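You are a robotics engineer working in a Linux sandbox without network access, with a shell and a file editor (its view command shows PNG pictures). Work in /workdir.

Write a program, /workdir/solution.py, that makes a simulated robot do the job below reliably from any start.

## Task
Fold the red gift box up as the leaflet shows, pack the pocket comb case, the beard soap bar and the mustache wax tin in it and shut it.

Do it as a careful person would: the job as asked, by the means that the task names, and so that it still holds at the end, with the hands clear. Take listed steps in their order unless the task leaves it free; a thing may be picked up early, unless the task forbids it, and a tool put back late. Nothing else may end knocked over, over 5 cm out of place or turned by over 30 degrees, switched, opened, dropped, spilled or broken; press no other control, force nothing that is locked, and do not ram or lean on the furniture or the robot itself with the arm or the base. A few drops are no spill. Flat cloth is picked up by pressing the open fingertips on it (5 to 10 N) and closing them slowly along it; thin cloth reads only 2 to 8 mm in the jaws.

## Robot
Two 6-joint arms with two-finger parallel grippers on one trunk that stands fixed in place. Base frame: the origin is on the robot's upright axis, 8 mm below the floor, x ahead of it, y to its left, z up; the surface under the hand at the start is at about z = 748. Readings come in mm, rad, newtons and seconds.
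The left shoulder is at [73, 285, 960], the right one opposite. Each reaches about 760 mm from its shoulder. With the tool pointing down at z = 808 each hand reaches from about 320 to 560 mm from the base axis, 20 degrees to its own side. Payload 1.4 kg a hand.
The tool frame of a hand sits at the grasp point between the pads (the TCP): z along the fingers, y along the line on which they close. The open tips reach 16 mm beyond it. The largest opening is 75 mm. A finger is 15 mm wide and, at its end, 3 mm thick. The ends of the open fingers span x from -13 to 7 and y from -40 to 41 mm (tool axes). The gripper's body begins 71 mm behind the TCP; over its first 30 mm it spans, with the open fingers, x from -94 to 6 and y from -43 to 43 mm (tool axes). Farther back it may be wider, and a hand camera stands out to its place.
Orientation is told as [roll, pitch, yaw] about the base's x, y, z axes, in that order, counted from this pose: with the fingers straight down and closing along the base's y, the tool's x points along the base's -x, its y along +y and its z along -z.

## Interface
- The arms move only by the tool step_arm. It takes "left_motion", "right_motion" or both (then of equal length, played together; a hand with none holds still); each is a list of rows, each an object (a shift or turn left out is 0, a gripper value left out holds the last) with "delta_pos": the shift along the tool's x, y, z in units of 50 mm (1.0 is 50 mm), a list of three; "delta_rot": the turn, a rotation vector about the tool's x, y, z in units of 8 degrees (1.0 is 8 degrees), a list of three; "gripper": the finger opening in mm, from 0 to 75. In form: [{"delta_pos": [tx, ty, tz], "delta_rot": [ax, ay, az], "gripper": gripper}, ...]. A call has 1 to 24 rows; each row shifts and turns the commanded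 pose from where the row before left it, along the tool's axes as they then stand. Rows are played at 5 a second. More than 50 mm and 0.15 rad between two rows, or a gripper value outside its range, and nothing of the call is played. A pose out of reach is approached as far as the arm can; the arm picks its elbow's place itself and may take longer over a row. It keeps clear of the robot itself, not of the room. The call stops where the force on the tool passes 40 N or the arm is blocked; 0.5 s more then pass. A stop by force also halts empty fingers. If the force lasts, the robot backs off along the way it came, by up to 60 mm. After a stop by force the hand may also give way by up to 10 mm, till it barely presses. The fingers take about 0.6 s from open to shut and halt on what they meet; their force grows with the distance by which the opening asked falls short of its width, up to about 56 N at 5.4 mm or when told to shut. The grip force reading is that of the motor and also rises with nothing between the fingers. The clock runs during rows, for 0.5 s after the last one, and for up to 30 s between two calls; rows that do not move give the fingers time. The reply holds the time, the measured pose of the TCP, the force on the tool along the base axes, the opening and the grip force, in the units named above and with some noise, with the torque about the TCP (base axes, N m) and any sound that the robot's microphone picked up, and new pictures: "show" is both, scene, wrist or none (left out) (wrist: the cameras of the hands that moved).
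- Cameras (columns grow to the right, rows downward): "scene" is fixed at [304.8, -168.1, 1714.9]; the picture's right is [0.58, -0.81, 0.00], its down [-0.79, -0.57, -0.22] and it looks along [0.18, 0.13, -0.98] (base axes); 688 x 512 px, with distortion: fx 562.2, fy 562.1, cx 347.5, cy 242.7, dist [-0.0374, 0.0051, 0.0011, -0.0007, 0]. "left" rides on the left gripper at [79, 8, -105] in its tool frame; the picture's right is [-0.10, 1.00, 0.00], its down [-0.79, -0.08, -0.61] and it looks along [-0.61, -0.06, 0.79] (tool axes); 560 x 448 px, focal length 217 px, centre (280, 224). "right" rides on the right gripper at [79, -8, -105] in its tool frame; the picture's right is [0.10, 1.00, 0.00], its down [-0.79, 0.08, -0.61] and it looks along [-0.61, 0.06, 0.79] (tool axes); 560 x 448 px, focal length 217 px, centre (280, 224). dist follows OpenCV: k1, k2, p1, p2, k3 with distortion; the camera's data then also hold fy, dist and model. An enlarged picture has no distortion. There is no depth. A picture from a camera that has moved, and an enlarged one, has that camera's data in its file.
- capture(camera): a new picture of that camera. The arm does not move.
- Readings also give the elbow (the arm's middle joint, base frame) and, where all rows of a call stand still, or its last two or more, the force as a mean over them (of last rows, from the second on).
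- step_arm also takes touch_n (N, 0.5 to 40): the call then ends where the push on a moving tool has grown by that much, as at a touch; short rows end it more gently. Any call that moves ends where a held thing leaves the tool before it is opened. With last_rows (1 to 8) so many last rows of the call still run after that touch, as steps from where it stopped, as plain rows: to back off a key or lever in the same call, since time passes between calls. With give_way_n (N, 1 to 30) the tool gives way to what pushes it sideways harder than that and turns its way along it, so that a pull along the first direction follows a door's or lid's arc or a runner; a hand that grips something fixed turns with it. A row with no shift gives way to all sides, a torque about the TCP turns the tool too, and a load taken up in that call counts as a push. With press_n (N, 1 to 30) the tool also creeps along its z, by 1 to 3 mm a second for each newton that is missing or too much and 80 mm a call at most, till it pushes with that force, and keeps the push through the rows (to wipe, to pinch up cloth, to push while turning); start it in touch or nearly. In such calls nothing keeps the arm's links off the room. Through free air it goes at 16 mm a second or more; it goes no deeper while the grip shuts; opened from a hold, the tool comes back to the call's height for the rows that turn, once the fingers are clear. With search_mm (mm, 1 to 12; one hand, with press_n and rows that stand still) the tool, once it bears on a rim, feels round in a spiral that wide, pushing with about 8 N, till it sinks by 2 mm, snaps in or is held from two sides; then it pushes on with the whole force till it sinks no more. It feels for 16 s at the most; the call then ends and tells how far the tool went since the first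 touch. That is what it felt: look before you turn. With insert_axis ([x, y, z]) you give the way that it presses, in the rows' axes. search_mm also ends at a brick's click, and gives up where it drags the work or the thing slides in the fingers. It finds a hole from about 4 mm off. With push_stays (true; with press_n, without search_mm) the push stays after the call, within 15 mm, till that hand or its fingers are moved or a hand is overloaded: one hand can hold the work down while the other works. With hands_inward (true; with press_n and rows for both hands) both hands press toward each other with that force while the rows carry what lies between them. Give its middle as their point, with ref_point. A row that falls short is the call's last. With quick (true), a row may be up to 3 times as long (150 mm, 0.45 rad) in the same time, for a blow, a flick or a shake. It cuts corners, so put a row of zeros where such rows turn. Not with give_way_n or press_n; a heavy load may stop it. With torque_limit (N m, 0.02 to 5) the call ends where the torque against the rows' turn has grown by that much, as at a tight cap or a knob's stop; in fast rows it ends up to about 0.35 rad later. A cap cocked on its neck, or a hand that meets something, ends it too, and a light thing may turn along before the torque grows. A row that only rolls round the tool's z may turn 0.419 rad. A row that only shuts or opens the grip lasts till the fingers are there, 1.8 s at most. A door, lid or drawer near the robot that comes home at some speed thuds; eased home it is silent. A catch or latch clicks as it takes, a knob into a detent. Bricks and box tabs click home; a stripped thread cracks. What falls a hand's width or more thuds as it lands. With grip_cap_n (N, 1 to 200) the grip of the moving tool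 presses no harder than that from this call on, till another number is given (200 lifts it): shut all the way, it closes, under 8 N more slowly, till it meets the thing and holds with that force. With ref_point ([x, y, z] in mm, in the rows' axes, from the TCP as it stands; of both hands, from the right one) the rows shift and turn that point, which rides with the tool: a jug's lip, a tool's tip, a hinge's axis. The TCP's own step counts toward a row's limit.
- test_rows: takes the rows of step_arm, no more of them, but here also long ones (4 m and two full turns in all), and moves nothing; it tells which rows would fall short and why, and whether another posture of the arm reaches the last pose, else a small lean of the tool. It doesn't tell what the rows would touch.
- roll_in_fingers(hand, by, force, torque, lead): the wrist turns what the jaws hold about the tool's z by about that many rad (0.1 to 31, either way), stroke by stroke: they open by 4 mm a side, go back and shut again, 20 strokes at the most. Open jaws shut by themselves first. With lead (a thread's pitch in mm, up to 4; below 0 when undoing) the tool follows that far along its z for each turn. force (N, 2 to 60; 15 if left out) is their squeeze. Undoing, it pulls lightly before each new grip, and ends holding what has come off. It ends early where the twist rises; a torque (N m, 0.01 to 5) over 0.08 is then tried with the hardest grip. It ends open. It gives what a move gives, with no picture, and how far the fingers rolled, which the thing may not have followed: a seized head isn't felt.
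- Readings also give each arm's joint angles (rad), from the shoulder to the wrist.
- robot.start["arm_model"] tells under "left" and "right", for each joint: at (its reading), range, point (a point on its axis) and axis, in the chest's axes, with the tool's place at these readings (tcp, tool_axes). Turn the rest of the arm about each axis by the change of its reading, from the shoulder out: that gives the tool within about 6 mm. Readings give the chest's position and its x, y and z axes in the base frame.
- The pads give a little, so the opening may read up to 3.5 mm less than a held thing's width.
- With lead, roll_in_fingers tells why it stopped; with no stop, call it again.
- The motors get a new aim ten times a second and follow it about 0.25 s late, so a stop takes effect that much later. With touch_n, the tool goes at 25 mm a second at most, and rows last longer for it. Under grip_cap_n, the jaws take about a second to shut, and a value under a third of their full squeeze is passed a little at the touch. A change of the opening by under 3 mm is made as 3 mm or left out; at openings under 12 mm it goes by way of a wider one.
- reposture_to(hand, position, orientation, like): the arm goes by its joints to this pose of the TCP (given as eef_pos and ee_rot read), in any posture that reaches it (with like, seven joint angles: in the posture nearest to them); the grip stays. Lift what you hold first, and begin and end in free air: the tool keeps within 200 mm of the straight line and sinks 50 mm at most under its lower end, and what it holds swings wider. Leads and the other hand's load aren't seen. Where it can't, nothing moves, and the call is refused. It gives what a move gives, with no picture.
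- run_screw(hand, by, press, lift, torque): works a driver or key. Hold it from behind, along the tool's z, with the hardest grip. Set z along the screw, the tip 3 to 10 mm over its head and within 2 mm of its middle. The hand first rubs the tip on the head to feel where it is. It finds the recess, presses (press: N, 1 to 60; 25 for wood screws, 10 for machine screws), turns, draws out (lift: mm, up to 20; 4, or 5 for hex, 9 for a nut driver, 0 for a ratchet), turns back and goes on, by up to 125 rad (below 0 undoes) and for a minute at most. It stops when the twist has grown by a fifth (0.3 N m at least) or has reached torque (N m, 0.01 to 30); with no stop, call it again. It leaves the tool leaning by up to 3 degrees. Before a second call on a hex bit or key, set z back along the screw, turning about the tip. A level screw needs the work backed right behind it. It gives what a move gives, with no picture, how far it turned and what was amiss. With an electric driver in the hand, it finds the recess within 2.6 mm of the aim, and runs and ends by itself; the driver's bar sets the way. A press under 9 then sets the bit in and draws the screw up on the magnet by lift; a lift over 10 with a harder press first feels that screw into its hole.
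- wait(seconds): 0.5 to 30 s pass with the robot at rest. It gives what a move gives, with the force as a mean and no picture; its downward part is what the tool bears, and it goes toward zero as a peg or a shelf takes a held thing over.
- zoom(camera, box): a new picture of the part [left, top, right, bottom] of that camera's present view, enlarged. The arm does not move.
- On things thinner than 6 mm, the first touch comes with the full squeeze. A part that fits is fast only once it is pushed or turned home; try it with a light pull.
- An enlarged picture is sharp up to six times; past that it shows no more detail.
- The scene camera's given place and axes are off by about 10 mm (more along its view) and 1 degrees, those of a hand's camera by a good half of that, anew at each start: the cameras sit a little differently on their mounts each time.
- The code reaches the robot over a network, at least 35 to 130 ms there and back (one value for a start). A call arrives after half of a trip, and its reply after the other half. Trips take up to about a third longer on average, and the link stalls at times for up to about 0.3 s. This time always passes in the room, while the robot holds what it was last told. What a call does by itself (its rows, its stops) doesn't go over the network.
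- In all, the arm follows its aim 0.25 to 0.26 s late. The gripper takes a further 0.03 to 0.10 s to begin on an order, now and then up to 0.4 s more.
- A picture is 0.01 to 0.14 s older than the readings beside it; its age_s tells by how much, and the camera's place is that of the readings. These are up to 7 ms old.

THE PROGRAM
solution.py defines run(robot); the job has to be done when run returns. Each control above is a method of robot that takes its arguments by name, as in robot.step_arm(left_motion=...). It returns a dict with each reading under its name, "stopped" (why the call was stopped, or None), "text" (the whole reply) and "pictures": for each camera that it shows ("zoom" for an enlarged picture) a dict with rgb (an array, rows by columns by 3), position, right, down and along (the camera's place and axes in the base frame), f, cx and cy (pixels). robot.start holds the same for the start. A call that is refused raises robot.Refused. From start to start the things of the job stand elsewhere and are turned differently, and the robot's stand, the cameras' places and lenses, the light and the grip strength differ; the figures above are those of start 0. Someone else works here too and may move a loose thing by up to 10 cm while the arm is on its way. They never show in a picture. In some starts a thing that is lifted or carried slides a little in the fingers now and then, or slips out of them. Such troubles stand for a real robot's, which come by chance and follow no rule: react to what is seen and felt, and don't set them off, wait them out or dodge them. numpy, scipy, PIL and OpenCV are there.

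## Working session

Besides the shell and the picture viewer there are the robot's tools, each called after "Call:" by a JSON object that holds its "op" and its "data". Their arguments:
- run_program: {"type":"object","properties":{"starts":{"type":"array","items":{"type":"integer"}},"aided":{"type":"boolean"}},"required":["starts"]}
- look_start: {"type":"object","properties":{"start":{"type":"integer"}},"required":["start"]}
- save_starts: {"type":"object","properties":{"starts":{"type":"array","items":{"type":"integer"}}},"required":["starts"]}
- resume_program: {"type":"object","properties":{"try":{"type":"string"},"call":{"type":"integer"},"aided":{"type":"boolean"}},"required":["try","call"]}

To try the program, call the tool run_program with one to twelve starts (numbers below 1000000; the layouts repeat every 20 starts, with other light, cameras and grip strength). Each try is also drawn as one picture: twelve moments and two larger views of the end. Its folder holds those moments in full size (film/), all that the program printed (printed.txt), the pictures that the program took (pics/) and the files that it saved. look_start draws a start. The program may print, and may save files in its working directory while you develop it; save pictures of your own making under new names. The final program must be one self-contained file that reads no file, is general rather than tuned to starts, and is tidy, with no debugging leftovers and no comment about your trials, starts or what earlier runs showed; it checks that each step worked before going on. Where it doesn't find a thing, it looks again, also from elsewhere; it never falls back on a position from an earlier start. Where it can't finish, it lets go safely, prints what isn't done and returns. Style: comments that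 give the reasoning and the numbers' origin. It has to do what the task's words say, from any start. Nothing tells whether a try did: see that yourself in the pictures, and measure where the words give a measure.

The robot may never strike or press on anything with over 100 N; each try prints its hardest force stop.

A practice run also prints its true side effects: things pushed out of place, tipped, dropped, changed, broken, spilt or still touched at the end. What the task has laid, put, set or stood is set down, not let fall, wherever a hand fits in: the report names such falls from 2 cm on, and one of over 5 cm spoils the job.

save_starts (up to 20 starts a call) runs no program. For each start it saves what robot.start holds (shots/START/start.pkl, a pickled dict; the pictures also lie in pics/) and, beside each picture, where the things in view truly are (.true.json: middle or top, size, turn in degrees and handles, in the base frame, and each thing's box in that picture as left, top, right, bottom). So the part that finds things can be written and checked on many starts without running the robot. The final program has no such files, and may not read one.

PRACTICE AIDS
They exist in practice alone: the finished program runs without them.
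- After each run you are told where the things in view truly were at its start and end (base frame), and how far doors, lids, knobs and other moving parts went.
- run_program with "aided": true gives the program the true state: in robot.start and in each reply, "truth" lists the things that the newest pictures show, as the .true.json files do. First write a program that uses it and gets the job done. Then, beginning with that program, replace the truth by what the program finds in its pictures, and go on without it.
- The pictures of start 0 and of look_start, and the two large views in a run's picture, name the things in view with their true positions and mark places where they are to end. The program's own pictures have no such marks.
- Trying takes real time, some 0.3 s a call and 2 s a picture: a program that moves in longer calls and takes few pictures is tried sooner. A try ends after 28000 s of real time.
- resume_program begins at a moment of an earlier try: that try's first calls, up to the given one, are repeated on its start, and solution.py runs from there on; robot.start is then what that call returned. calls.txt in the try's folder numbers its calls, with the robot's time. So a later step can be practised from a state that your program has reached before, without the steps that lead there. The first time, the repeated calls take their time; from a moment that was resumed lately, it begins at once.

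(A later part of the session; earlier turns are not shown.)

Call:
{"op": "resume_program", "data": {"try": "107_start23", "call": 565, "aided": true}}

```text
start 23: the program ran to its end; ended at 1374 s after 317 calls; force stops 0; side effects: gift box is still touched; picture: runs/110_start23/film.png
truly, at the start (base frame, mm): red gift box middle [444.0, 45.0, 737.0], turned 85.0 degrees; pocket comb case middle [342.0, -272.0, 744.0], turned 20.0 degrees; red gift box inside top [440.0, 46.0, 738.0], turned 85.0 degrees; beard soap bar middle [234.0, -167.0, 746.0], turned -73.0 degrees; mustache wax tin middle [283.0, 230.0, 745.0], turned 34.0 degrees; red gift box left back ear middle [351.0, -57.0, 737.0], turned to 0.0 degrees (shut 90.0, open 0.0); red gift box left lid wing middle [265.0, -41.0, 737.0], turned to 0.0 degrees (shut 90.0, open 0.0); red gift box left inner wall middle [428.0, -134.0, 737.0], turned to 0.0 degrees (shut 90.0, open 0.0); red gift box left wall top middle [430.0, -103.0, 737.0], turned to 0.0 degrees (shut 90.0, open 0.0); red gift box left outer wall middle [433.0, -72.0, 737.0], turned to -0.0 degrees (shut 90.0, open 0.0); red gift box lid middle [276.0, 61.0, 737.0], turned to -0.0 degrees (shut 90.0, open 0.0); red gift box tuck flap middle [195.0, 68.0, 737.0], turned to -0.0 degrees (shut 90.0, open 0.0); red gift box right lid wing middle [283.0, 162.0, 737.0], turned to 0.0 degrees (shut 90.0, open 0.0); red gift box back wall middle [359.0, 53.0, 737.0], turned to -0.0 degrees (shut 90.0, open 0.0); red gift box right back ear middle [371.0, 163.0, 737.0], turned to 0.0 degrees (shut 90.0, open 0.0); red gift box left front ear middle [517.0, -73.0, 737.0], turned to -0.0 degrees (shut 90.0, open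 0.0)
truly, at the end (base frame, mm): red gift box middle [378.0, 0.0, 737.0], turned -91.0 degrees; pocket comb case middle [418.0, -357.0, 744.0], turned 21.0 degrees; red gift box inside top [382.0, 0.0, 738.0], turned -91.0 degrees; beard soap bar middle [295.0, -380.0, 746.0], turned -73.0 degrees; mustache wax tin middle [409.0, 364.0, 745.0], turned 34.0 degrees; red gift box left inner wall middle [381.0, 180.0, 739.0], turned to 1.0 degrees (shut 90.0, open 0.0); red gift box right front ear middle [344.0, -84.0, 765.0], turned to 92.0 degrees (shut 90.0, open 0.0); red gift box left wall top middle [380.0, 149.0, 738.0], turned to 1.0 degrees (shut 90.0, open 0.0); red gift box right back ear middle [412.0, -84.0, 768.0], turned to 93.9 degrees (shut 90.0, open 0.0); red gift box front wall middle [321.0, 1.0, 766.0], turned to 88.4 degrees (shut 90.0, open 0.0); red gift box right outer wall middle [376.0, -117.0, 737.0], turned to 0.0 degrees (shut 90.0, open 0.0); red gift box back wall middle [438.0, -1.0, 766.0], turned to 80.3 degrees (shut 90.0, open 0.0); red gift box left outer wall middle [380.0, 118.0, 737.0], turned to 0.4 degrees (shut 90.0, open 0.0); red gift box right wall top middle [375.0, -148.0, 737.0], turned to -0.1 degrees (shut 90.0, open 0.0); red gift box left front ear middle [347.0, 86.0, 765.0], turned to 92.1 degrees (shut 90.0, open 0.0); red gift box left back ear middle [415.0, 85.0, 768.0], turned to 92.1 degrees (shut 90.0, open 0.0)
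truly, parts that move: red gift box left back ear turns from 90 (shut) to 0 (open) degrees: 0 at the start, -19.8 to 156 on the way, 92.1 at the end; red gift box left lid wing turns from 90 (shut) to 0 (open) degrees: 0 at the start, 0 to 0 on the way, 0 at the end; red gift box left inner wall turns from 90 (shut) to 0 (open) degrees: 0 at the start, 0 to 9.8 on the way, 1 at the end; red gift box left wall top turns from 90 (shut) to 0 (open) degrees: 0 at the start, -0.3 to 9.7 on the way, 1 at the end; red gift box left outer wall turns from 90 (shut) to 0 (open) degrees: -0 at the start, -0 to 2.6 on the way, 0.4 at the end; red gift box lid turns from 90 (shut) to 0 (open) degrees: -0 at the start, -0.5 to 1.2 on the way, 1 at the end; red gift box tuck flap turns from 90 (shut) to 0 (open) degrees: -0 at the start, -0 to -0 on the way, 0 at the end; red gift box right lid wing turns from 90 (shut) to 0 (open) degrees: 0 at the start, -27.3 to 0.3 on the way, -26.5 at the end
```

```bash
cd /workdir/runs; cat 108*/o.txt | cut -c1-200
```

```text
cat: '108*/o.txt': No such file or directory
```

```bash
cd /workdir; cat runs/110_start23/o.txt | tail -40; cat /tmp/exp.txt; ls src; wc -l src/p*.py
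```

```text
base 15/1.5 18/1.9 18/2.1 16/1.9 12/1.9 18/1.9
p9 14/1.7 18/1.8 17/2.1 17/2.1 18/2.0 15/2.1
l12 15/1.9 16/2.0 17/2.1 15/2.2 16/2.1 15/2.1
l1 2/2.4 14/1.7 0/0.0 14/0.7 2/2.5 -0/-0.1
r22 16/1.9 18/2.0 15/1.7 15/1.7 18/1.9 15/1.5
r11 17/2.1 18/1.7 18/2.0 18/1.7 18/1.9 18/1.9
slow 17/2.1 15/2.1 15/2.1 15/2.1 16/2.1 15/2.1
y12 20/1.7 18/2.1 16/1.9 18/2.0 18/1.9 16/1.9
y4 18/1.9 16/1.9 16/2.1 16/1.8 16/1.8 15/2.0
[-1.3 -0.3  0.6]
-- fold_left_side 882
real 577 s
def fold_left_side(s):
    hand='left'; holder=s.hold_base('right'); res={}
    for rep in range(6):
      for name,(push,lean,rock,step,yaw,v) in dict(base=(6,6,32,11,-4,-15),p9=(9,6,32,11,-4,-15),l12=(7,12,32,11,-4,-15),l1=(7,1,32,11,-4,-15),r22=(7,6,22,11,-4,-15),r11=(7,6,11,11,-4,-15),slow=(7,6,32,4,-4,-15),y12=(7,6,32,11,-12,-15),y4=(7,6,32,11,4,-15)).items():
        def pad(out,up,push=0,down=0): return aim((206.8+out,v+rep,up),abreast(lean,rock,yaw),(-push,0,-down),40,(6,-20,0))
        def brace(p): return holder._replace(force=holder.force-(.7*p,0,0))
        if not res: s.enter(hand,pad(8,40))
        s.go(hand,pad(4,6),step=15,exact=True)
        s.go(hand,pad(3,0,0,1),pad(3,0,0,2.5),*[pad(3,0,0,4)]*2,*[pad(0,0,6.4,4)]*2,pad(0,0,push,4),other=[holder]*7+[brace(4)]*3+[brace(push)],step=2)
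        s.go(hand,*[pad(58*(c-1),58*n,push*c,.8*push*n) for c,n in map(cos_sin,(10,17))],step=step)
        A=tfolds(s); a=A.get('left inner',0)+A.get('left top',0)
        s.go(hand,pad(0,10),pad(10,12),other=[holder])
        A=tfolds(s); res.setdefault(name,[]).append('%.0f/%.1f'%(a,A.get('left inner',0)+A.get('left top',0)))
    for k,v in res.items(): print(k,*v)
    print(rel(s.box,tbox(s)))
Dev.fold_left_side=fold_left_side
RESUME=('107_start23','fold_ears'); UNTIL='fold_left_side'
dev.py
dry.py
e.py
ed.py
lv.py
mk.sh
p1_base.py
p2_arm.py
p3_box.py
p4a_see.py
p4b_measure.py
p4c_things.py
p5_bench.py
p6_fold.py
p7_pack.py
p8_job.py
sim.py
t.py
tm.py
tt.py
x.py
   124 src/p1_base.py
   248 src/p2_arm.py
   144 src/p3_box.py
   239 src/p4a_see.py
   155 src/p4b_measure.py
    69 src/p4c_things.py
   195 src/p5_bench.py
   394 src/p6_fold.py
   216 src/p7_pack.py
   162 src/p8_job.py
  1946 total
```

```bash
cd /workdir/src; cat p1_base.py p2_arm.py
```

```text
"""Fold the red mailer box from its flat blank, pack three things in it and shut it.

The order is the leaflet's: long walls up, ears in, side walls up and rolled over the ears,
then (with the things inside) the lid's wings and tuck flap, and the lid.

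Three facts shape the method:
 * Card springs back, so every crease is bent well past its final angle and held there.
 * The box is light and slides at under 1 N, so one hand holds it while the other folds.
 * The arms are soft and misread their own pose, so they are first calibrated against the
   blank, and forces are made by aiming beyond the contact by what the joints will give.

After each step the hands draw back, the fold angles are measured in three cameras, and the
step is repeated if it fell short.  Units are mm, degrees and newtons; joint angles are in rad.
"""
import re
from collections import namedtuple
from functools import lru_cache

import cv2
import numpy as np
from numpy.linalg import inv, norm
from scipy.optimize import least_squares
from scipy.spatial import ConvexHull, cKDTree
from scipy.spatial.transform import Rotation

HANDS = ('left', 'right')
OTHER = {'left': 'right', 'right': 'left'}


class Trouble(Exception):
    """A step did not go as planned and may be tried again."""


class Failure(Exception):
    """The job cannot be finished."""


# ---------------------------------------------------------------------------- geometry

def rotv(vector):
    """Rotation matrix of a rotation vector (rad)."""
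    return cv2.Rodrigues(np.array(vector, float))[0]


def logr(R):
    """Rotation vector (rad) of a rotation matrix."""
    sine = np.array([R[2, 1] - R[1, 2], R[0, 2] - R[2, 0], R[1, 0] - R[0, 1]]) / 2
    cosine = (np.trace(R) - 1) / 2
    if cosine < -.99:
        return Rotation.from_matrix(R).as_rotvec()
    return sine / np.sinc(np.arctan2(norm(sine), cosine) / np.pi)


def rx(angle):
    return rotv([np.radians(angle), 0, 0])


def ry(angle):
    return rotv([0, np.radians(angle), 0])


def rz(angle):
    return rotv([0, 0, np.radians(angle)])


def cos_sin(angle):
    return np.cos(np.radians(angle)), np.sin(np.radians(angle))


def unit(v):
    return v / (norm(v, axis=-1, keepdims=True) + 1e-9)


def pose(R=np.eye(3), p=(0, 0, 0)):
    T = np.eye(4)
    T[:3, :3], T[:3, 3] = R, p
    return T


def shift(x, y, z):
    return pose(p=(x, y, z))


def level(x, y, z, yaw):
    return pose(rz(yaw), (x, y, z))


def yaw_of(T):
    return np.degrees(np.arctan2(T[1, 0], T[0, 0]))


def apply(T, points):
    return np.asarray(points, float) @ T[:3, :3].T + T[:3, 3]


def nudge(T, step):
    """T moved along and turned about its own axes by step = (3 x mm, 3 x degrees)."""
    return T @ pose(rotv(np.radians(step[3:])), step[:3])


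def apart(A, B):
    """Distance (mm) and angle (rad) between two poses."""
    return norm(B[:3, 3] - A[:3, 3]), norm(logr(A[:3, :3].T @ B[:3, :3]))


def alike(A, B, distance, angle):
    return np.less(apart(A, B), (distance, angle)).all()


def between(A, B, part):
    turn = logr(A[:3, :3].T @ B[:3, :3])
    return pose(A[:3, :3] @ rotv(part * turn), A[:3, 3] + part * (B[:3, 3] - A[:3, 3]))


def within(outline, point):
    """How far a point lies inside an outline; below 0 outside it."""
    return cv2.pointPolygonTest(np.float32(outline), (float(point[0]), float(point[1])), True)


def nearest_rotation(M):
    u, _, vt = np.linalg.svd(M)
    return u @ vt


# ---------------------------------------------------------------------------- the arms

DOWN = np.diag([-1., 1., -1.])      # the tool's axes at zero roll, pitch and yaw
TIP = shift(-1, 0, 15.5)            # from the TCP to the middle of the fingertips
MOTORS = [0, 1, 3, 4, 5, 6]         # the third of the seven joint readings is always zero

# What kind of joints these are, from the shoulder to the wrist.
STIFFNESS = np.array([80, 80, 80, 10, 10, 10.])         # of the servos, N m / rad
LAG = np.radians([.2, .8, .6, .42, .4, .38])            # friction: a motor stops short by this
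SAG = np.radians([0, .05, .14, .4, .45, 0])             # bending behind the motor, per N m
HANG = np.radians([0, 0, 0, .1, .12, .15])              # slack taken up by gravity
PLAY = np.radians([.18, .06, .04, .04, .04, .02])       # slack taken up by the last motion
MASSES = (1.47, .98, .47, .4, .6)                       # kg: upper arm to gripper

Waypoint = namedtuple('Waypoint', 'q force jaws')       # joints, push on the world, opening


def read_pose(reply, hand):
    R = Rotation.from_euler('xyz', reply[hand + '_ee_rot']).as_matrix()
    return pose(R @ DOWN, reply[hand + '_eef_pos'])


class Chain:
    """The nominal kinematics of one arm, by which the robot reads and commands its tool."""

    def __init__(self, model, chest):
        self.home = np.array(model['at'])[MOTORS]
        self.limits = np.array(model['range'])[MOTORS]
        self.points = np.array(model['point'])[MOTORS] + chest
        self.axes = unit(np.array(model['axis'])[MOTORS])
        self.tool = pose(nearest_rotation(np.transpose(model['tool_axes'])), model['tcp'] + chest)

    def frames(self, q):
        """The tool's pose, its Jacobian and a point on each joint's axis."""
        R, p, axes, points = np.eye(3), np.zeros(3), [], []
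        for axis, point, angle in zip(self.axes, self.points, q - self.home):
            axes.append(R @ axis)
            points.append(R @ point + p)
            R = R @ rotv(axis * angle)
            p = points[-1] - R @ point
        T, axes, points = pose(R, p) @ self.tool, np.array(axes), np.array(points)
        return T, np.vstack([np.cross(axes, T[:3, 3] - points).T, axes.T]), points

    def forward(self, q):
        return self.frames(q)[0]

    def inverse(self, T, q, limits=None):
        """Joint angles near q that give the pose T.  At a joint's limit, the place is kept before the turn."""
        low, high = (self.limits if limits is None else limits).T
        weight = np.array([6, 6, 6, 200, 200, 200.])
        for _ in range(60):
            now, J, _ = self.frames(q)
            miss = weight * np.r_[T[:3, 3] - now[:3, 3], logr(T[:3, :3] @ now[:3, :3].T)]
            J = J * weight[:, None]
            step = np.linalg.solve(J.T @ J + 100 * np.eye(6), J.T @ miss)
            J[:, np.where(step < 0, q <= low, q >= high)] = 0
            step = np.linalg.solve(J.T @ J + 100 * np.eye(6), J.T @ miss)
            if norm(step) < 2e-5:
                break
            q = np.clip(q + step * min(1, .4 / np.abs(step).max()), low, high)
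        return q


class Arm:
    """One arm as it really is: where its fingertips are, and what to command to put them there."""

    def __init__(self, hand, start):
        self.hand = hand
        self.chain = Chain(start['arm_model'][hand], np.round(start['chest position']))
        self.offsets, self.base = np.zeros(6), np.eye(4)    # errors that the calibration finds
        self.mount = self.nominal_mount = None              # the hand camera, seen from the tip
        self.way = np.zeros(6)                              # the way each joint last moved, -1..1
        # Command minus reading, per joint, as a linear function of traits(); learnt in free air.
        self.lead = np.c_[np.zeros((6, 2)), LAG]
        self.lead_cov = np.tile(np.diag(np.radians([.5, .05, .12]) ** 2), (6, 1, 1))
        self.read(start)
        self.first_load = self.gravity(self.q)
        self.rest()

    def read(self, reply):
        self.reading = read_pose(reply, self.hand)
        # The pose is read more finely than the joints, so the joints are taken from it.
        self.q = self.chain.inverse(self.reading, np.array(reply[self.hand + '_joint angles'])[MOTORS])
        self.width = reply[self.hand + '_gripper_width']

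    def rest(self):
        """Take the measured state for the commanded one, as the robot does after a stop."""
        self.command, self.sent_jaws = self.reading, self.width
        self.goal = Waypoint(self.q, np.zeros(3), float(np.clip(self.width, 0, 75)))

    def gravity(self, q):
        T, J, points = self.chain.frames(q)
        centres = np.vstack([(points[1:5] + points[2:6]) / 2, apply(T, (-40, 0, -90))])
        torque = np.zeros(6)
        for n, (centre, mass) in enumerate(zip(centres, MASSES), 2):
            lever = centre - points[:n]
            torque[:n] += 9.81e-3 * mass * (J[4, :n] * lever[:, 0] - J[3, :n] * lever[:, 1])
        return torque

    def flex(self, q):
        load = self.gravity(q)
        return SAG * load + HANG * np.tanh(load / .05) - PLAY * self.way

    def traits(self, q):
        return np.c_[np.ones(6), (self.gravity(q) - self.first_load) * [1, 1, 1, 8, 8, 0], self.way]

    def learn(self, before):
        """Kalman update of self.lead for the joints that have just moved freely."""
        traits = self.traits(self.q)
        surprise = self.chain.inverse(self.command, self.q) - self.q - (traits * self.lead).sum(1)
        for j, (f, cov) in enumerate(zip(traits, self.lead_cov)):
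            if abs(self.q[j] - before[j]) > .012 and .9 < abs(self.way[j]) < 1.1:
                cov[0, 0] += np.radians(.05) ** 2
                gain = cov @ f / (f @ cov @ f + np.radians(.2) ** 2)
                self.lead[j] += gain * surprise[j]
                cov -= np.outer(gain, f @ cov)

    def tip(self, q=None):
        """True pose of the fingertips at the joint readings q (the present ones by default)."""
        q = self.q if q is None else q
        return self.base @ self.chain.forward(q + self.offsets + self.flex(q)) @ TIP

    def hides(self, q, camera, points):
        """The share of the points that the arm would hide from a camera; it is about 100 mm thick."""
        T, _, joints = self.chain.frames(q)
        beads = np.linspace(joints, [*joints[1:], T[:3, 3]], 8).reshape(-1, 1, 3) - camera[:3, 3]
        return (norm(np.cross(beads, unit(points - camera[:3, 3])), axis=2) < 50).any(0).mean()

    def error(self):
        return (self.tip() - self.tip(self.goal.q))[:3, 3]

    def solve(self, T, near=None):
        """Joint readings at which the fingertips truly have the pose T."""
        near = self.chain.home * [1, 1, 1, 1, 1, 0] if near is None else near
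        limits = self.chain.limits + self.offsets[:, None] + [.03, -.03]
        tool = inv(self.base) @ T @ inv(TIP)
        q = self.chain.inverse(tool, near + self.offsets, limits)
        if not alike(self.chain.forward(q), tool, 1.5, .1):
            raise Trouble(f'the {self.hand} hand cannot reach {np.round(T[:3, 3])}')
        return q - self.offsets - self.flex(q - self.offsets)

    def line(self, targets, step, turn):
        """Waypoints along straight lines through the (pose, force, jaws) targets."""
        path, (q, force, jaws), A = [], self.goal, self.tip(self.goal.q)
        for B, end_force, end_jaws in targets:
            end_jaws = jaws if end_jaws is None else end_jaws
            length, angle = apart(A, B)
            count = int(np.ceil(max(1, length / step, angle / turn, norm(end_force - force) / 3.01)))
            for part in np.arange(1, count + 1) / count:
                q = self.solve(between(A, B, part), q)
                path.append(Waypoint(q, force + part * (end_force - force), jaws + part * (end_jaws - jaws)))
            A, force, jaws = B, end_force, end_jaws
        return path

    def arc(self, T, jaws):
        """Waypoints to the pose T that are straight in the joints, for large turns in free air."""
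        end, count = self.solve(T), 1
        while True:
            joints = np.linspace(self.goal.q, end, count + 1)
            poses = [self.chain.forward(q) for q in joints]
            if all(alike(A, B, 38, .115) for A, B in zip(poses, poses[1:])):
                return [Waypoint(q, np.zeros(3), self.goal.jaws if jaws is None else jaws) for q in joints[1:]]
            count += 1 + count // 3

    def row(self, point, last):
        """The step_arm row that leads to a waypoint.  The joints are springs, so a force is made
        by commanding each of them past its place by the torque it needs over its stiffness."""
        change = point.q - self.goal.q
        self.way = self.way + (np.sign(change) - self.way) * np.minimum(1, np.abs(change) / .004)
        self.goal = point
        T, J, _ = self.chain.frames(point.q + self.offsets)
        force = self.base[:3, :3].T @ point.force
        give = J.T @ np.r_[force, np.cross(TIP[2, 3] * T[:3, 2], force)] / 1000 / STIFFNESS
        T = self.chain.forward(point.q + (self.traits(point.q) * self.lead).sum(1) + give)
        length, angle = apart(self.command, T)
        T = between(self.command, T, 1 / max(1, length / 49, angle / .147))     # a row's limits
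        delta, self.command = inv(self.command) @ T, T
        row = {'delta_pos': (delta[:3, 3] / 50).tolist(),
               'delta_rot': (logr(delta[:3, :3]) / np.radians(8)).tolist()}
        # The gripper does not make changes of under 3 mm well, so small ones are saved up.
        if abs(point.jaws - self.sent_jaws) >= 3 or (last and point.jaws != self.sent_jaws):
            self.sent_jaws = point.jaws
            row['gripper'] = float(np.clip(point.jaws, 0, 75))
        return row


class Rig:
    """Both arms: plays waypoints on the robot and deals with its stops."""

    def __init__(self, robot):
        self.robot = robot
        self.arms = {hand: Arm(hand, robot.start) for hand in HANDS}
        self.clicks = 0             # tabs heard clicking home
        self.carrying = False

    def call(self, control, **arguments):
        try:
            reply = getattr(self.robot, control)(**arguments)
        except self.robot.Refused as refusal:
            raise Failure(f'the robot refused a call: {refusal}') from None
        for arm in self.arms.values():
            if arm.hand + '_eef_pos' in reply:
                arm.read(reply)
        self.clicks += ''.join(re.findall(r'heard:.*', reply.get('text', ''))).count('click')
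        return reply

    def wait(self, seconds):
        self.call('wait', seconds=seconds)

    def play(self, paths, **options):
        """Play waypoints for one or both hands together; the shorter path waits at its end."""
        paths = {hand: path or [self.arms[hand].goal] for hand, path in paths.items()}
        done, total = 0, max(map(len, paths.values()))
        while done < total:
            numbers = range(done, min(total, done + 24))
            rows = {hand + '_motion': [self.arms[hand].row(path[min(n, len(path) - 1)], n >= len(path) - 1)
                                       for n in numbers] for hand, path in paths.items()}
            reply = self.call('step_arm', **rows, **options)
            stop = reply['stopped']
            if stop and 'held thing' in stop and not self.carrying:
                # A flap sliding out from between the fingers ends the call too; that is harmless.
                for hand, arm in self.arms.items():
                    arm.command, arm.sent_jaws = arm.reading, arm.width
                    paths.setdefault(hand, [arm.goal])
                row = re.search(r'in row (\d+)', reply['text'])
                done += int(row[1]) if row else len(numbers)
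                total = max(total, done + 1)
            elif stop or 'out of reach' in reply['text']:
                for hand in HANDS if stop else paths:
                    self.arms[hand].rest()
                raise Trouble(stop or 'a pose was out of reach')
            else:
                done += len(numbers)
        return reply

    def settle(self, hands):
        """Creep up to within 1 mm of the goal by leaning on the joints that friction holds back."""
        for _ in range(4):
            hands = [hand for hand in hands if norm(self.arms[hand].error()) > 1]
            if not hands:
                return
            for arm in map(self.arms.get, hands):
                short = arm.goal.q - arm.q
                way = np.where(arm.way * np.sign(short) > .5, arm.way + .7 * short / arm.lead[:, 2], .8 * np.sign(short))
                arm.way = np.where(np.abs(short) < np.radians([.1, .15, .15, .2, .2, .4]), arm.way, np.clip(way, -3, 3))
            self.play({hand: [] for hand in hands})
```

```bash
cd /workdir/src; cat p3_box.py p4a_see.py
```

```text
# ---------------------------------------------------------------------------- the box
# Box frame: origin under the middle of the base, u to the right, v toward the lid, z up.
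# The die cut is measured from enlarged pictures of the flat blank; the card is 2 mm thick.
# Only the right half is given.  A fold angle is 0 when flat and 90 in the finished box.

def symmetric(half):
    return half + [(-u, v) for u, v in half[::-1]]


Panel = namedtuple('Panel', 'parent hinge axis outline')
EAR = [(86, 58), (133.5, 58), (137.4, 62), (137.4, 96.3), (112.5, 110.3), (86, 112)]
WING = [(86.6, 116.8), (95.9, 120.9), (104.2, 127.1), (113, 136.6), (121.5, 148.5), (129.5, 162.1),
        (129.5, 201), (80, 218.6)]
TUCK = [(75.7, 223.7), (75.7, 253.5), (74.1, 261.9), (69.2, 269.2), (62.2, 273.9), (53.8, 275.6)]
PANELS = {
    'base': Panel(None, None, None, symmetric([(88.3, -56), (88.3, 56)])),
    'front': Panel('base', (0, -56), (-1, 0), symmetric([(3, -103), (7.6, -105.8), (10.8, -113.4),
                                                         (86, -113.4), (86, -56)])),
    'back': Panel('base', (0, 56), (1, 0), symmetric([(86, 56), (86, 114.3)])),
    'lid': Panel('back', (0, 114.3), (1, 0), symmetric([(80, 114.3), (80, 223.7)])),
    'tuck': Panel('lid', (0, 223.7), (1, 0), symmetric(TUCK)),
    'front_ear': Panel('front', (86, 0), (0, -1), [(u, -v) for u, v in EAR[::-1]]),
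    'back_ear': Panel('back', (86, 0), (0, -1), EAR),
    'outer': Panel('base', (88.3, 0), (0, -1), [(88.3, -56.7), (146.4, -56.7), (146.4, 56.7), (88.3, 56.7)]),
    'top': Panel('outer', (146.4, 0), (0, -1), [(146.4, -53.7), (151, -53.5), (151, 53.5), (146.4, 53.7)]),
    'inner': Panel('top', (151, 0), (0, -1), [(151, -53.5), (206.8, -50.7), (206.8, 50.7), (151, 53.5)]),
    'wing': Panel('lid', (80, 0), (0, -1), [(80, 116)] + WING),
}
MIDDLE = ('base', 'front', 'back', 'lid', 'tuck')       # the other panels come in pairs
OUTLINE = np.array(symmetric(
    [(10.8, -113.4), (86, -113.4)] + PANELS['front_ear'].outline[:-1]
    + [(133.5, -56.7), (146.4, -56.7), (146.4, -53.7), (206.8, -50.7), (206.8, 50.7), (146.4, 53.7),
       (146.4, 56.7), (133.5, 56.7)] + EAR[1:] + WING + [(80, 223.7)] + TUCK))


def crease(side, name):
    """The key under which the fold angle of a panel on that side is kept."""
    return name if name in MIDDLE else f'{side} {name}'


@lru_cache(256)
def hinge(name, angle):
    R, pivot = rotv(np.array([*PANELS[name].axis, 0]) * np.radians(angle)), np.array([*PANELS[name].hinge, 1.])
    return pose(R, pivot - R @ pivot)


def panel(name, **angles):
    """The pose that takes points of a right-hand panel from the flat blank to the folded box."""
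    parent = PANELS[name].parent
    return panel(parent, **angles) @ hinge(name, angles.get(name, 0)) if parent else np.eye(4)


SHEETS = [(side, name) for name in PANELS for side in HANDS if side == 'right' or name not in MIDDLE]
CREASES = [crease(*sheet) for sheet in SHEETS[1:]]
CORNERS = [np.array([(u, v, 1) for u, v in PANELS[name].outline]) for _, name in SHEETS]


def sheet_poses(folds):
    """The poses of all panels, left and right, for these fold angles."""
    angles = {side: {name: folds.get(crease(side, name), 0) for name in PANELS} for side in HANDS}
    return np.array([MIRROR[side] @ panel(name, **angles[side]) for side, name in SHEETS])


def sprung_back(angle):
    """What this card keeps of a bend that was held for six seconds or more."""
    return min(angle - 13.5, .65 * angle - 5)


# ---------------------------------------------------------------------------- hand poses
# Every motion is written for the right hand on the right side of the box, in the box frame.
# The left hand makes the mirror image of it.

Aim = namedtuple('Aim', 'pose force jaws')
MIRROR = {'left': np.diag([-1., 1, 1, 1]), 'right': np.eye(4)}
SWAP_FINGERS = {'left': np.diag([1., -1, 1, 1]), 'right': np.eye(4)}


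def facing(camera, lean=0, toward=None):
    """Fingers down with the camera at that azimuth (0 outward, 270 toward the robot); then the
    hand leans over toward an azimuth, by default the camera's."""
    c, s = cos_sin(camera if toward is None else toward)
    return rotv(np.radians(lean) * np.array([-s, c, 0])) @ rz(camera + 180) @ DOWN


def abreast(lean, rock=0, yaw=0):
    """Jaws closing along u; the hand rocks toward the robot and then leans outward."""
    return rz(yaw) @ ry(lean) @ rx(rock) @ facing(270)


def aim(point, R, force=(0, 0, 0), jaws=None, spot=(0, 0, 0)):
    """Put a spot of the hand (tool axes, from between the fingertips) on a point."""
    return Aim(pose(R, np.subtract(point, R @ spot)), np.array(force, float), jaws)


def beside(target, u=0, v=0, z=0):
    """The same aim some way off, pressing on nothing."""
    return Aim(shift(u, v, z) @ target.pose, np.zeros(3), target.jaws)


def finger_points():
    """Points on one shut finger.  It is a wedge, straight on the camera's side (x = 7)."""
    depth, back, thickness = [0, 30, 57, 73], [-6, -33, -57, -90], [3, 10, 21, 29]
    return np.array([(x, y, -d) for d in range(0, 74, 3) for y in (d / 24, np.interp(d, depth, thickness))
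                     for x in np.linspace(np.interp(d, depth, back), 7, 12)])


FINGER = finger_points()
FINGERS = np.vstack([FINGER, FINGER * (1, -1, 1)])


def against(name, angles, point, R, gap=0, push=0, fingers=FINGERS):
    """Shut fingers on the outside of a folded panel, their tip over a point of the blank.
    With a gap they hover that far off; without one they may push."""
    T, outline = panel(name, **angles), np.float32(PANELS[name].outline)
    local = fingers @ (T[:3, :3].T @ R).T + (*point, 0)
    depth = max(z for u, v, z in local.tolist() if cv2.pointPolygonTest(outline, (u, v), False) >= 0)
    return aim(apply(T, (*point, -depth - gap)), R, T[:3, 2] * push * (gap == 0), 0)


# ---------------------------------------------------------------------------- the things
# berth: the pose in which a thing first touches the base, in its hand's half of the box frame.
# The comb case ends along the front wall, the soap and the tin side by side behind it; that
# leaves room for the lid's flaps.  leans: how the hand may lean when it grips, the best first.

Thing = namedtuple('Thing', 'hand colour size round leans berth')
THINGS = {
    'comb case': Thing('right', 'tan', (105, 34, 16), False, (10, 0, 20, 30, 40),
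                       aim((12, -19, 2), rx(10), spot=(0, -17, 0)).pose),
    'soap bar': Thing('right', 'green', (72, 46, 19), False, (10, 0, 20, 30),
                      aim((28, 3, 2), rx(18), spot=(0, -23, 0)).pose),
    'wax tin': Thing('left', 'black', (51, 51, 18), True, (37,),
                     aim((16, 19, 2), ry(-13) @ rz(270), spot=(0, -25, 0)).pose),
}


def thing_outline(name):
    """Points round the foot of a thing, in its own frame."""
    thing = THINGS[name]
    ring = np.array([(*cos_sin(angle), 0) for angle in np.arange(0, 360, 22.5)])
    if not thing.round:
        ring /= np.abs(ring).max(1, keepdims=True)
    return ring * thing.size / 2


# ---------------------------------------------------------------------------- seeing

def camera_pose(picture):
    axes = np.column_stack([picture['right'], picture['down'], picture['along']])
    return pose(nearest_rotation(axes), picture['position'])


class View:
    """A picture without distortion, and the best known pose T of its camera."""

    def __init__(self, picture, T):
        self.T, self.focal = T, picture['f']
        self.centre = np.array([picture['cx'], picture['cy']]) - .5
        self.rgb = cv2.GaussianBlur(np.float32(picture['rgb']), (0, 0), .7)

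    def project(self, points, T=None):
        T = self.T if T is None else T
        local = (points - T[:3, 3]) @ T[:3, :3]
        return self.centre + self.focal * local[..., :2] / np.maximum(local[..., 2:], 1)

    def on_plane(self, pixels, z, T=None):
        T = self.T if T is None else T
        rays = np.c_[(pixels - self.centre) / self.focal, np.ones(len(pixels))] @ T[:3, :3].T
        return T[:3, 3] + rays * ((z - T[2, 3]) / np.minimum(rays[:, 2], -.02))[:, None]

    def colour(self, pixels):
        pixels = np.float32(np.clip(pixels, -9, 9999))
        return cv2.remap(self.rgb, pixels[..., 0], pixels[..., 1], cv2.INTER_LINEAR)

    def plan(self, xs, ys, z):
        """The level z as seen from straight above: a row for each y, a column for each x."""
        return self.colour(self.project(np.stack(np.meshgrid(xs, ys, [z]), -1)[:, :, 0]))


def is_red(rgb):
    return (rgb[..., 0] > 1.7 * rgb[..., 1]) & (rgb[..., 0] > 35)


def rim_points(outline, spacing):
    """Points along the longer sides of an anticlockwise outline, and their outward normals."""
    points, normals = [], []
    for a, b in zip(outline[:-1], outline[1:]):
        length, along = norm(b - a), unit(b - a)
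        if length >= 8:
            for distance in np.linspace(2, length - 2, max(2, int(length / spacing))):
                points.append((*(a + distance * along), 0))
                normals.append((along[1], -along[0], 0))
    return np.array(points), np.array(normals)


RIM, RIM_NORMAL = rim_points(OUTLINE, 4)
PLAIN = (np.abs(RIM[:, 0]) < 206) | (np.abs(np.abs(RIM[:, 1]) - 29.5) > 12)    # not on the four tabs
RIM, RIM_NORMAL = RIM[PLAIN], RIM_NORMAL[PLAIN]


def spot_blank(view, z):
    """Rough pose of the flat blank: its outline is tried at every place and turn before the robot."""
    xs, ys = np.arange(-120, 881, 5.), np.arange(-600, 601, 5.)
    plan = view.plan(xs, ys, z)
    red = is_red(plan)
    if not red.any():
        return None
    # Red speaks for the blank and bright table against it; dark things may just hide it.
    votes = np.float32(red) - (~red & (plan[..., 1] > .8 * np.median(plan[red, 0])))
    best, found = 1000, None        # the whole blank has about 3900 cells
    for yaw in range(-180, 180, 5):
        shape = np.zeros((121, 121), 'f')
        cv2.fillPoly(shape, [np.int32(np.round(OUTLINE @ rz(yaw)[:2, :2].T / 5 + 60))], 1)
        match = cv2.matchTemplate(votes, 2 * shape - cv2.dilate(shape, np.ones((7, 7))), cv2.TM_CCORR)
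        _, score, _, (i, j) = cv2.minMaxLoc(match)
        if score > best:
            best, found = score, level(xs[i + 60], ys[j + 60], z, yaw)
    return found


def red_to_table(view, pixels, normals, reach):
    """Where red card gives way to bright table along each normal, and whether it does."""
    steps = np.arange(-reach - 3, reach + 3.01, .5)
    rgb = view.colour(pixels[:, None] + normals[:, None] * steps[None, :, None])
    inside, outside, green = rgb[:, :-10], rgb[:, 10:], rgb[..., 1]
    fits = is_red(inside) & (outside[..., 0] < 1.45 * outside[..., 1]) & (outside[..., 1] > .7 * inside[..., 0])
    score = (green[:, 6:-4] - green[:, 4:-6]) * fits / (1 + (steps[5:-5] / reach) ** 2)
    best = score.argmax(1)
    rise = np.maximum(np.diff(np.take_along_axis(green, best[:, None] + np.arange(11), 1)), 0) ** 2
    fine = (rise * (np.arange(10) * .5 + .25)).sum(1) / (rise.sum(1) + 1e-6)
    # Blur lets the brighter side eat 0.38 pixels into the darker one.
    return pixels + normals * (steps[best] + fine + .38)[:, None], score.max(1) > 4


def locate_camera(view, blank, reaches=(25, 20, 14, 8, 4, 3)):
    """Correct view.T so that the flat blank's rim is where the picture shows it.
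    Gives the covariance of the result, or None if the rim does not fit."""
    for reach in reaches:
        rim = RIM.copy()
        faces_camera = ((apply(inv(blank), view.T[:3, 3]) - RIM) * RIM_NORMAL).sum(1) > 0
        rim[:, 2] = np.where(faces_camera, 0, 1.6)      # the card's lower or upper edge shows
        pixels = view.project(apply(blank, rim))
        along = unit(view.project(apply(blank, rim + RIM_NORMAL @ rz(90).T)) - pixels)
        out = view.project(apply(blank, rim + RIM_NORMAL)) - pixels
        out = unit(out - along * (out * along).sum(1)[:, None])
        seen, good = red_to_table(view, pixels, out, reach)
        if good.sum() < 50:
            return None
        points, seen, out = apply(blank, rim[good]), seen[good], out[good]

        def misfit(step):
            return np.r_[((view.project(points, nudge(view.T, step)) - seen) * out).sum(1), step * .01 * reach]

        fit = least_squares(misfit, np.zeros(6), loss='cauchy', f_scale=reach / 6)
        view.T = nudge(view.T, fit.x)
    return inv(fit.jac.T @ fit.jac) / 4 if (np.abs(fit.fun[:-6]) < .7).mean() > .8 else None


def red_rim(view):
    """Pixels where the largest red patch meets the table, and their outward normals."""
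    red = cv2.morphologyEx(np.uint8(is_red(view.rgb)), cv2.MORPH_CLOSE, np.ones((3, 3)))
    contours = cv2.findContours(red, cv2.RETR_EXTERNAL, cv2.CHAIN_APPROX_NONE)[0]
    if not contours:
        return np.zeros((0, 2)), np.zeros((0, 2))
    contour = np.float64(max(contours, key=cv2.contourArea)[:, 0])
    some = slice(0, None, max(3, len(contour) // 260))
    normals = unit(np.roll(contour, -4, 0) - np.roll(contour, 4, 0))[some, ::-1] * (-1, 1)
    pixels, good = red_to_table(view, contour[some], normals, 2)
    return pixels[good], normals[good]


class Calibration:
    """Finds one arm's errors from pictures of the flat blank taken by its hand camera:
    six joint offsets, the camera's place and turn on the hand, the shoulder's shift and tilt."""

    SPREAD = np.array([1, 1, 1, 4, 4, 4, 6, 6, 6, 1, 1, 1, 25, 25, 15, 1.5, 1.5])   # likely sizes

    def __init__(self, arm, blank):
        self.arm, self.blank = arm, blank
        self.errors, self.joints, self.views, self.rims = np.zeros(17), [], [], []

    def add(self, picture):
        self.arm.nominal_mount = inv(self.arm.reading @ TIP) @ camera_pose(picture)
        self.joints.append(self.arm.q + self.arm.flex(self.arm.q))
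        self.views.append(View(picture, None))
        self.rims.append(red_rim(self.views[-1]))

    def unpack(self, errors):
        shoulder = self.arm.chain.points[0]
        base = nudge(shift(*shoulder), np.r_[errors[12:], 0]) @ shift(*-shoulder)
        return np.radians(errors[:6]), base, nudge(self.arm.nominal_mount, errors[6:12])

    def cameras(self, errors):
        offsets, base, mount = self.unpack(errors)
        return [base @ self.arm.chain.forward(q + offsets) @ TIP @ mount for q in self.joints]

    def rough(self, scales):
        """Pair each seen rim point with the nearest like point of the outline, ever more strictly."""
        to_blank = inv(self.blank)
        for scale in scales:
            weight = 10 + 2 * scale
            tree, pairs = cKDTree(np.c_[RIM, RIM_NORMAL * weight]), []
            for T, view, (pixels, normals) in zip(self.cameras(self.errors), self.views, self.rims):
                T = to_blank @ T
                points = view.on_plane(pixels, 1, T)
                out = unit(np.cross(view.on_plane(pixels + normals[:, ::-1] * (1, -1), 1, T) - points, (0, 0, 1)))
                distance, index = tree.query(np.c_[points, out * weight])
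                pixel_size = np.abs(((view.on_plane(pixels + normals, 1, T) - points) * out).sum(1))
                near = distance < 10 + 4 * scale
                pairs.append((view, pixels[near], index[near], scale * (.5 + .5 * pixel_size[near])))

            def misfit(errors):
                return np.concatenate([((view.on_plane(pixels, 1, to_blank @ T) - RIM[i]) * RIM_NORMAL[i]).sum(1) / size
                                       for T, (view, pixels, i, size) in zip(self.cameras(errors), pairs)])

            miss = misfit(self.errors)
            J = np.column_stack([(misfit(self.errors + step) - miss) / 1e-3 for step in 1e-3 * np.eye(17)])
            trust = .3 / (1 + miss ** 2)
            self.errors = self.errors - np.linalg.solve(J.T * trust @ J + np.diag(self.SPREAD ** -2),
                                                        J.T @ (trust * miss) + self.errors / self.SPREAD ** 2)
        self.arm.offsets, self.arm.base, self.arm.mount = self.unpack(self.errors)

    def fine(self):
        """Locate the camera in each picture and fit the errors to those poses.  True if they agree."""
        weights = []
        for T, view in zip(self.cameras(self.errors), self.views):
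            view.T = T
            cov = locate_camera(view, self.blank, (6, 4, 3))
            unmodelled = np.diag([.4, .4, .4, .1, .1, .1]) ** 2
            weights.append(np.zeros((6, 6)) if cov is None else inv(np.linalg.cholesky(cov + unmodelled)))

        def misfit(errors):
            gaps = [inv(view.T) @ T for T, view in zip(self.cameras(errors), self.views)]
            rows = [w @ np.r_[gap[:3, 3], np.degrees(logr(gap[:3, :3]))] for w, gap in zip(weights, gaps)]
            return np.r_[np.ravel(rows), errors / self.SPREAD]

        fit = least_squares(misfit, self.errors, loss='soft_l1', f_scale=2)
        self.errors = fit.x
        self.arm.offsets, self.arm.base, self.arm.mount = self.unpack(self.errors)
        self.agreeing = sum(w.any() and norm(miss) < 6 for w, miss in zip(weights, fit.fun[:-17].reshape(-1, 6)))
        return self.agreeing >= 7


def find_leaflet(view, blank):
    """Pose of the foot of the leaflet's stand (x along it, y away from the robot), or None.
    The leaflet's lowest row is two drawings in the card's own red, 200 mm apart."""
    xs, ys = np.arange(440, 900, 3.), np.arange(-560, 560, 3.)
    plan = view.plan(xs, ys, blank[2, 3] + 38)
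    card = np.median(view.colour(view.project(apply(blank, .7 * RIM))[None])[0], 0)
    red = np.uint8((plan[..., 0] > plan[..., 1] * (card[0] / card[1]) ** .6) & (plan[..., 0] > 35))
    hidden = view.on_plane(view.project(apply(blank, RIM + 4 * RIM_NORMAL)), blank[2, 3] + 38)
    cv2.fillPoly(red, [np.int32((hidden[:, :2] - (xs[0], ys[0])) / 3)], 0)
    _, _, stats, centres = cv2.connectedComponentsWithStats(cv2.morphologyEx(red, cv2.MORPH_CLOSE, np.ones((3, 3))))
    spots = (xs[0], ys[0]) + 3 * centres
    rays = np.insert(spots, 2, blank[2, 3] + 38, 1) - view.T[:3, 3]
    areas = 9 * stats[:, 4] * rays[:, 2] / (rays @ (-.87, 0, .5))       # on the leaning board
    spots = spots[(2200 < areas) & (areas < 11000)]
    pairs = [(a, b) for a in spots for b in spots if a[1] - b[1] > 160 and norm(a - b) < 225]
    if not pairs:
        return None
    a, b = min(pairs, key=lambda pair: pair[0][0] + pair[1][0])
    return level(*(a + b) / 2, blank[2, 3], np.degrees(np.arctan2(*(b - a)[::-1]))) @ shift(0, -24, 0)


def leaflet_room(leaflet, points):
    """How far the points keep from the leaflet, a board 420 mm wide that leans back by 30 degrees."""
    if leaflet is None:
        return np.inf
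    along, ahead, up = apply(inv(leaflet), points).T
    return np.maximum(.55 * up - ahead, np.abs(along) - 212).min()


def find_table(view, blank):
    """The outline of as much of the table top as the view shows."""
    xs, ys = np.arange(100, 700, 5.), np.arange(-620, 620, 5.)
    around = apply(blank, RIM + 8 * RIM_NORMAL)
    ratio = view.plan(xs, ys, blank[2, 3]) / np.median(view.colour(view.project(around)[None])[0], 0)
    table = np.uint8((ratio.min(2) > .72) & (ratio.max(2) < 1.15 * ratio.min(2)))
    table = cv2.morphologyEx(table, cv2.MORPH_OPEN, np.ones((5, 5)))
    cv2.fillPoly(table, [np.int32((apply(blank, RIM)[:, :2] - (xs[0], ys[0])) / 5)], 1)
    largest = max(cv2.findContours(table, cv2.RETR_EXTERNAL, cv2.CHAIN_APPROX_SIMPLE)[0], key=cv2.contourArea)
    return (xs[0], ys[0]) + 5 * cv2.convexHull(largest)[:, 0]
```

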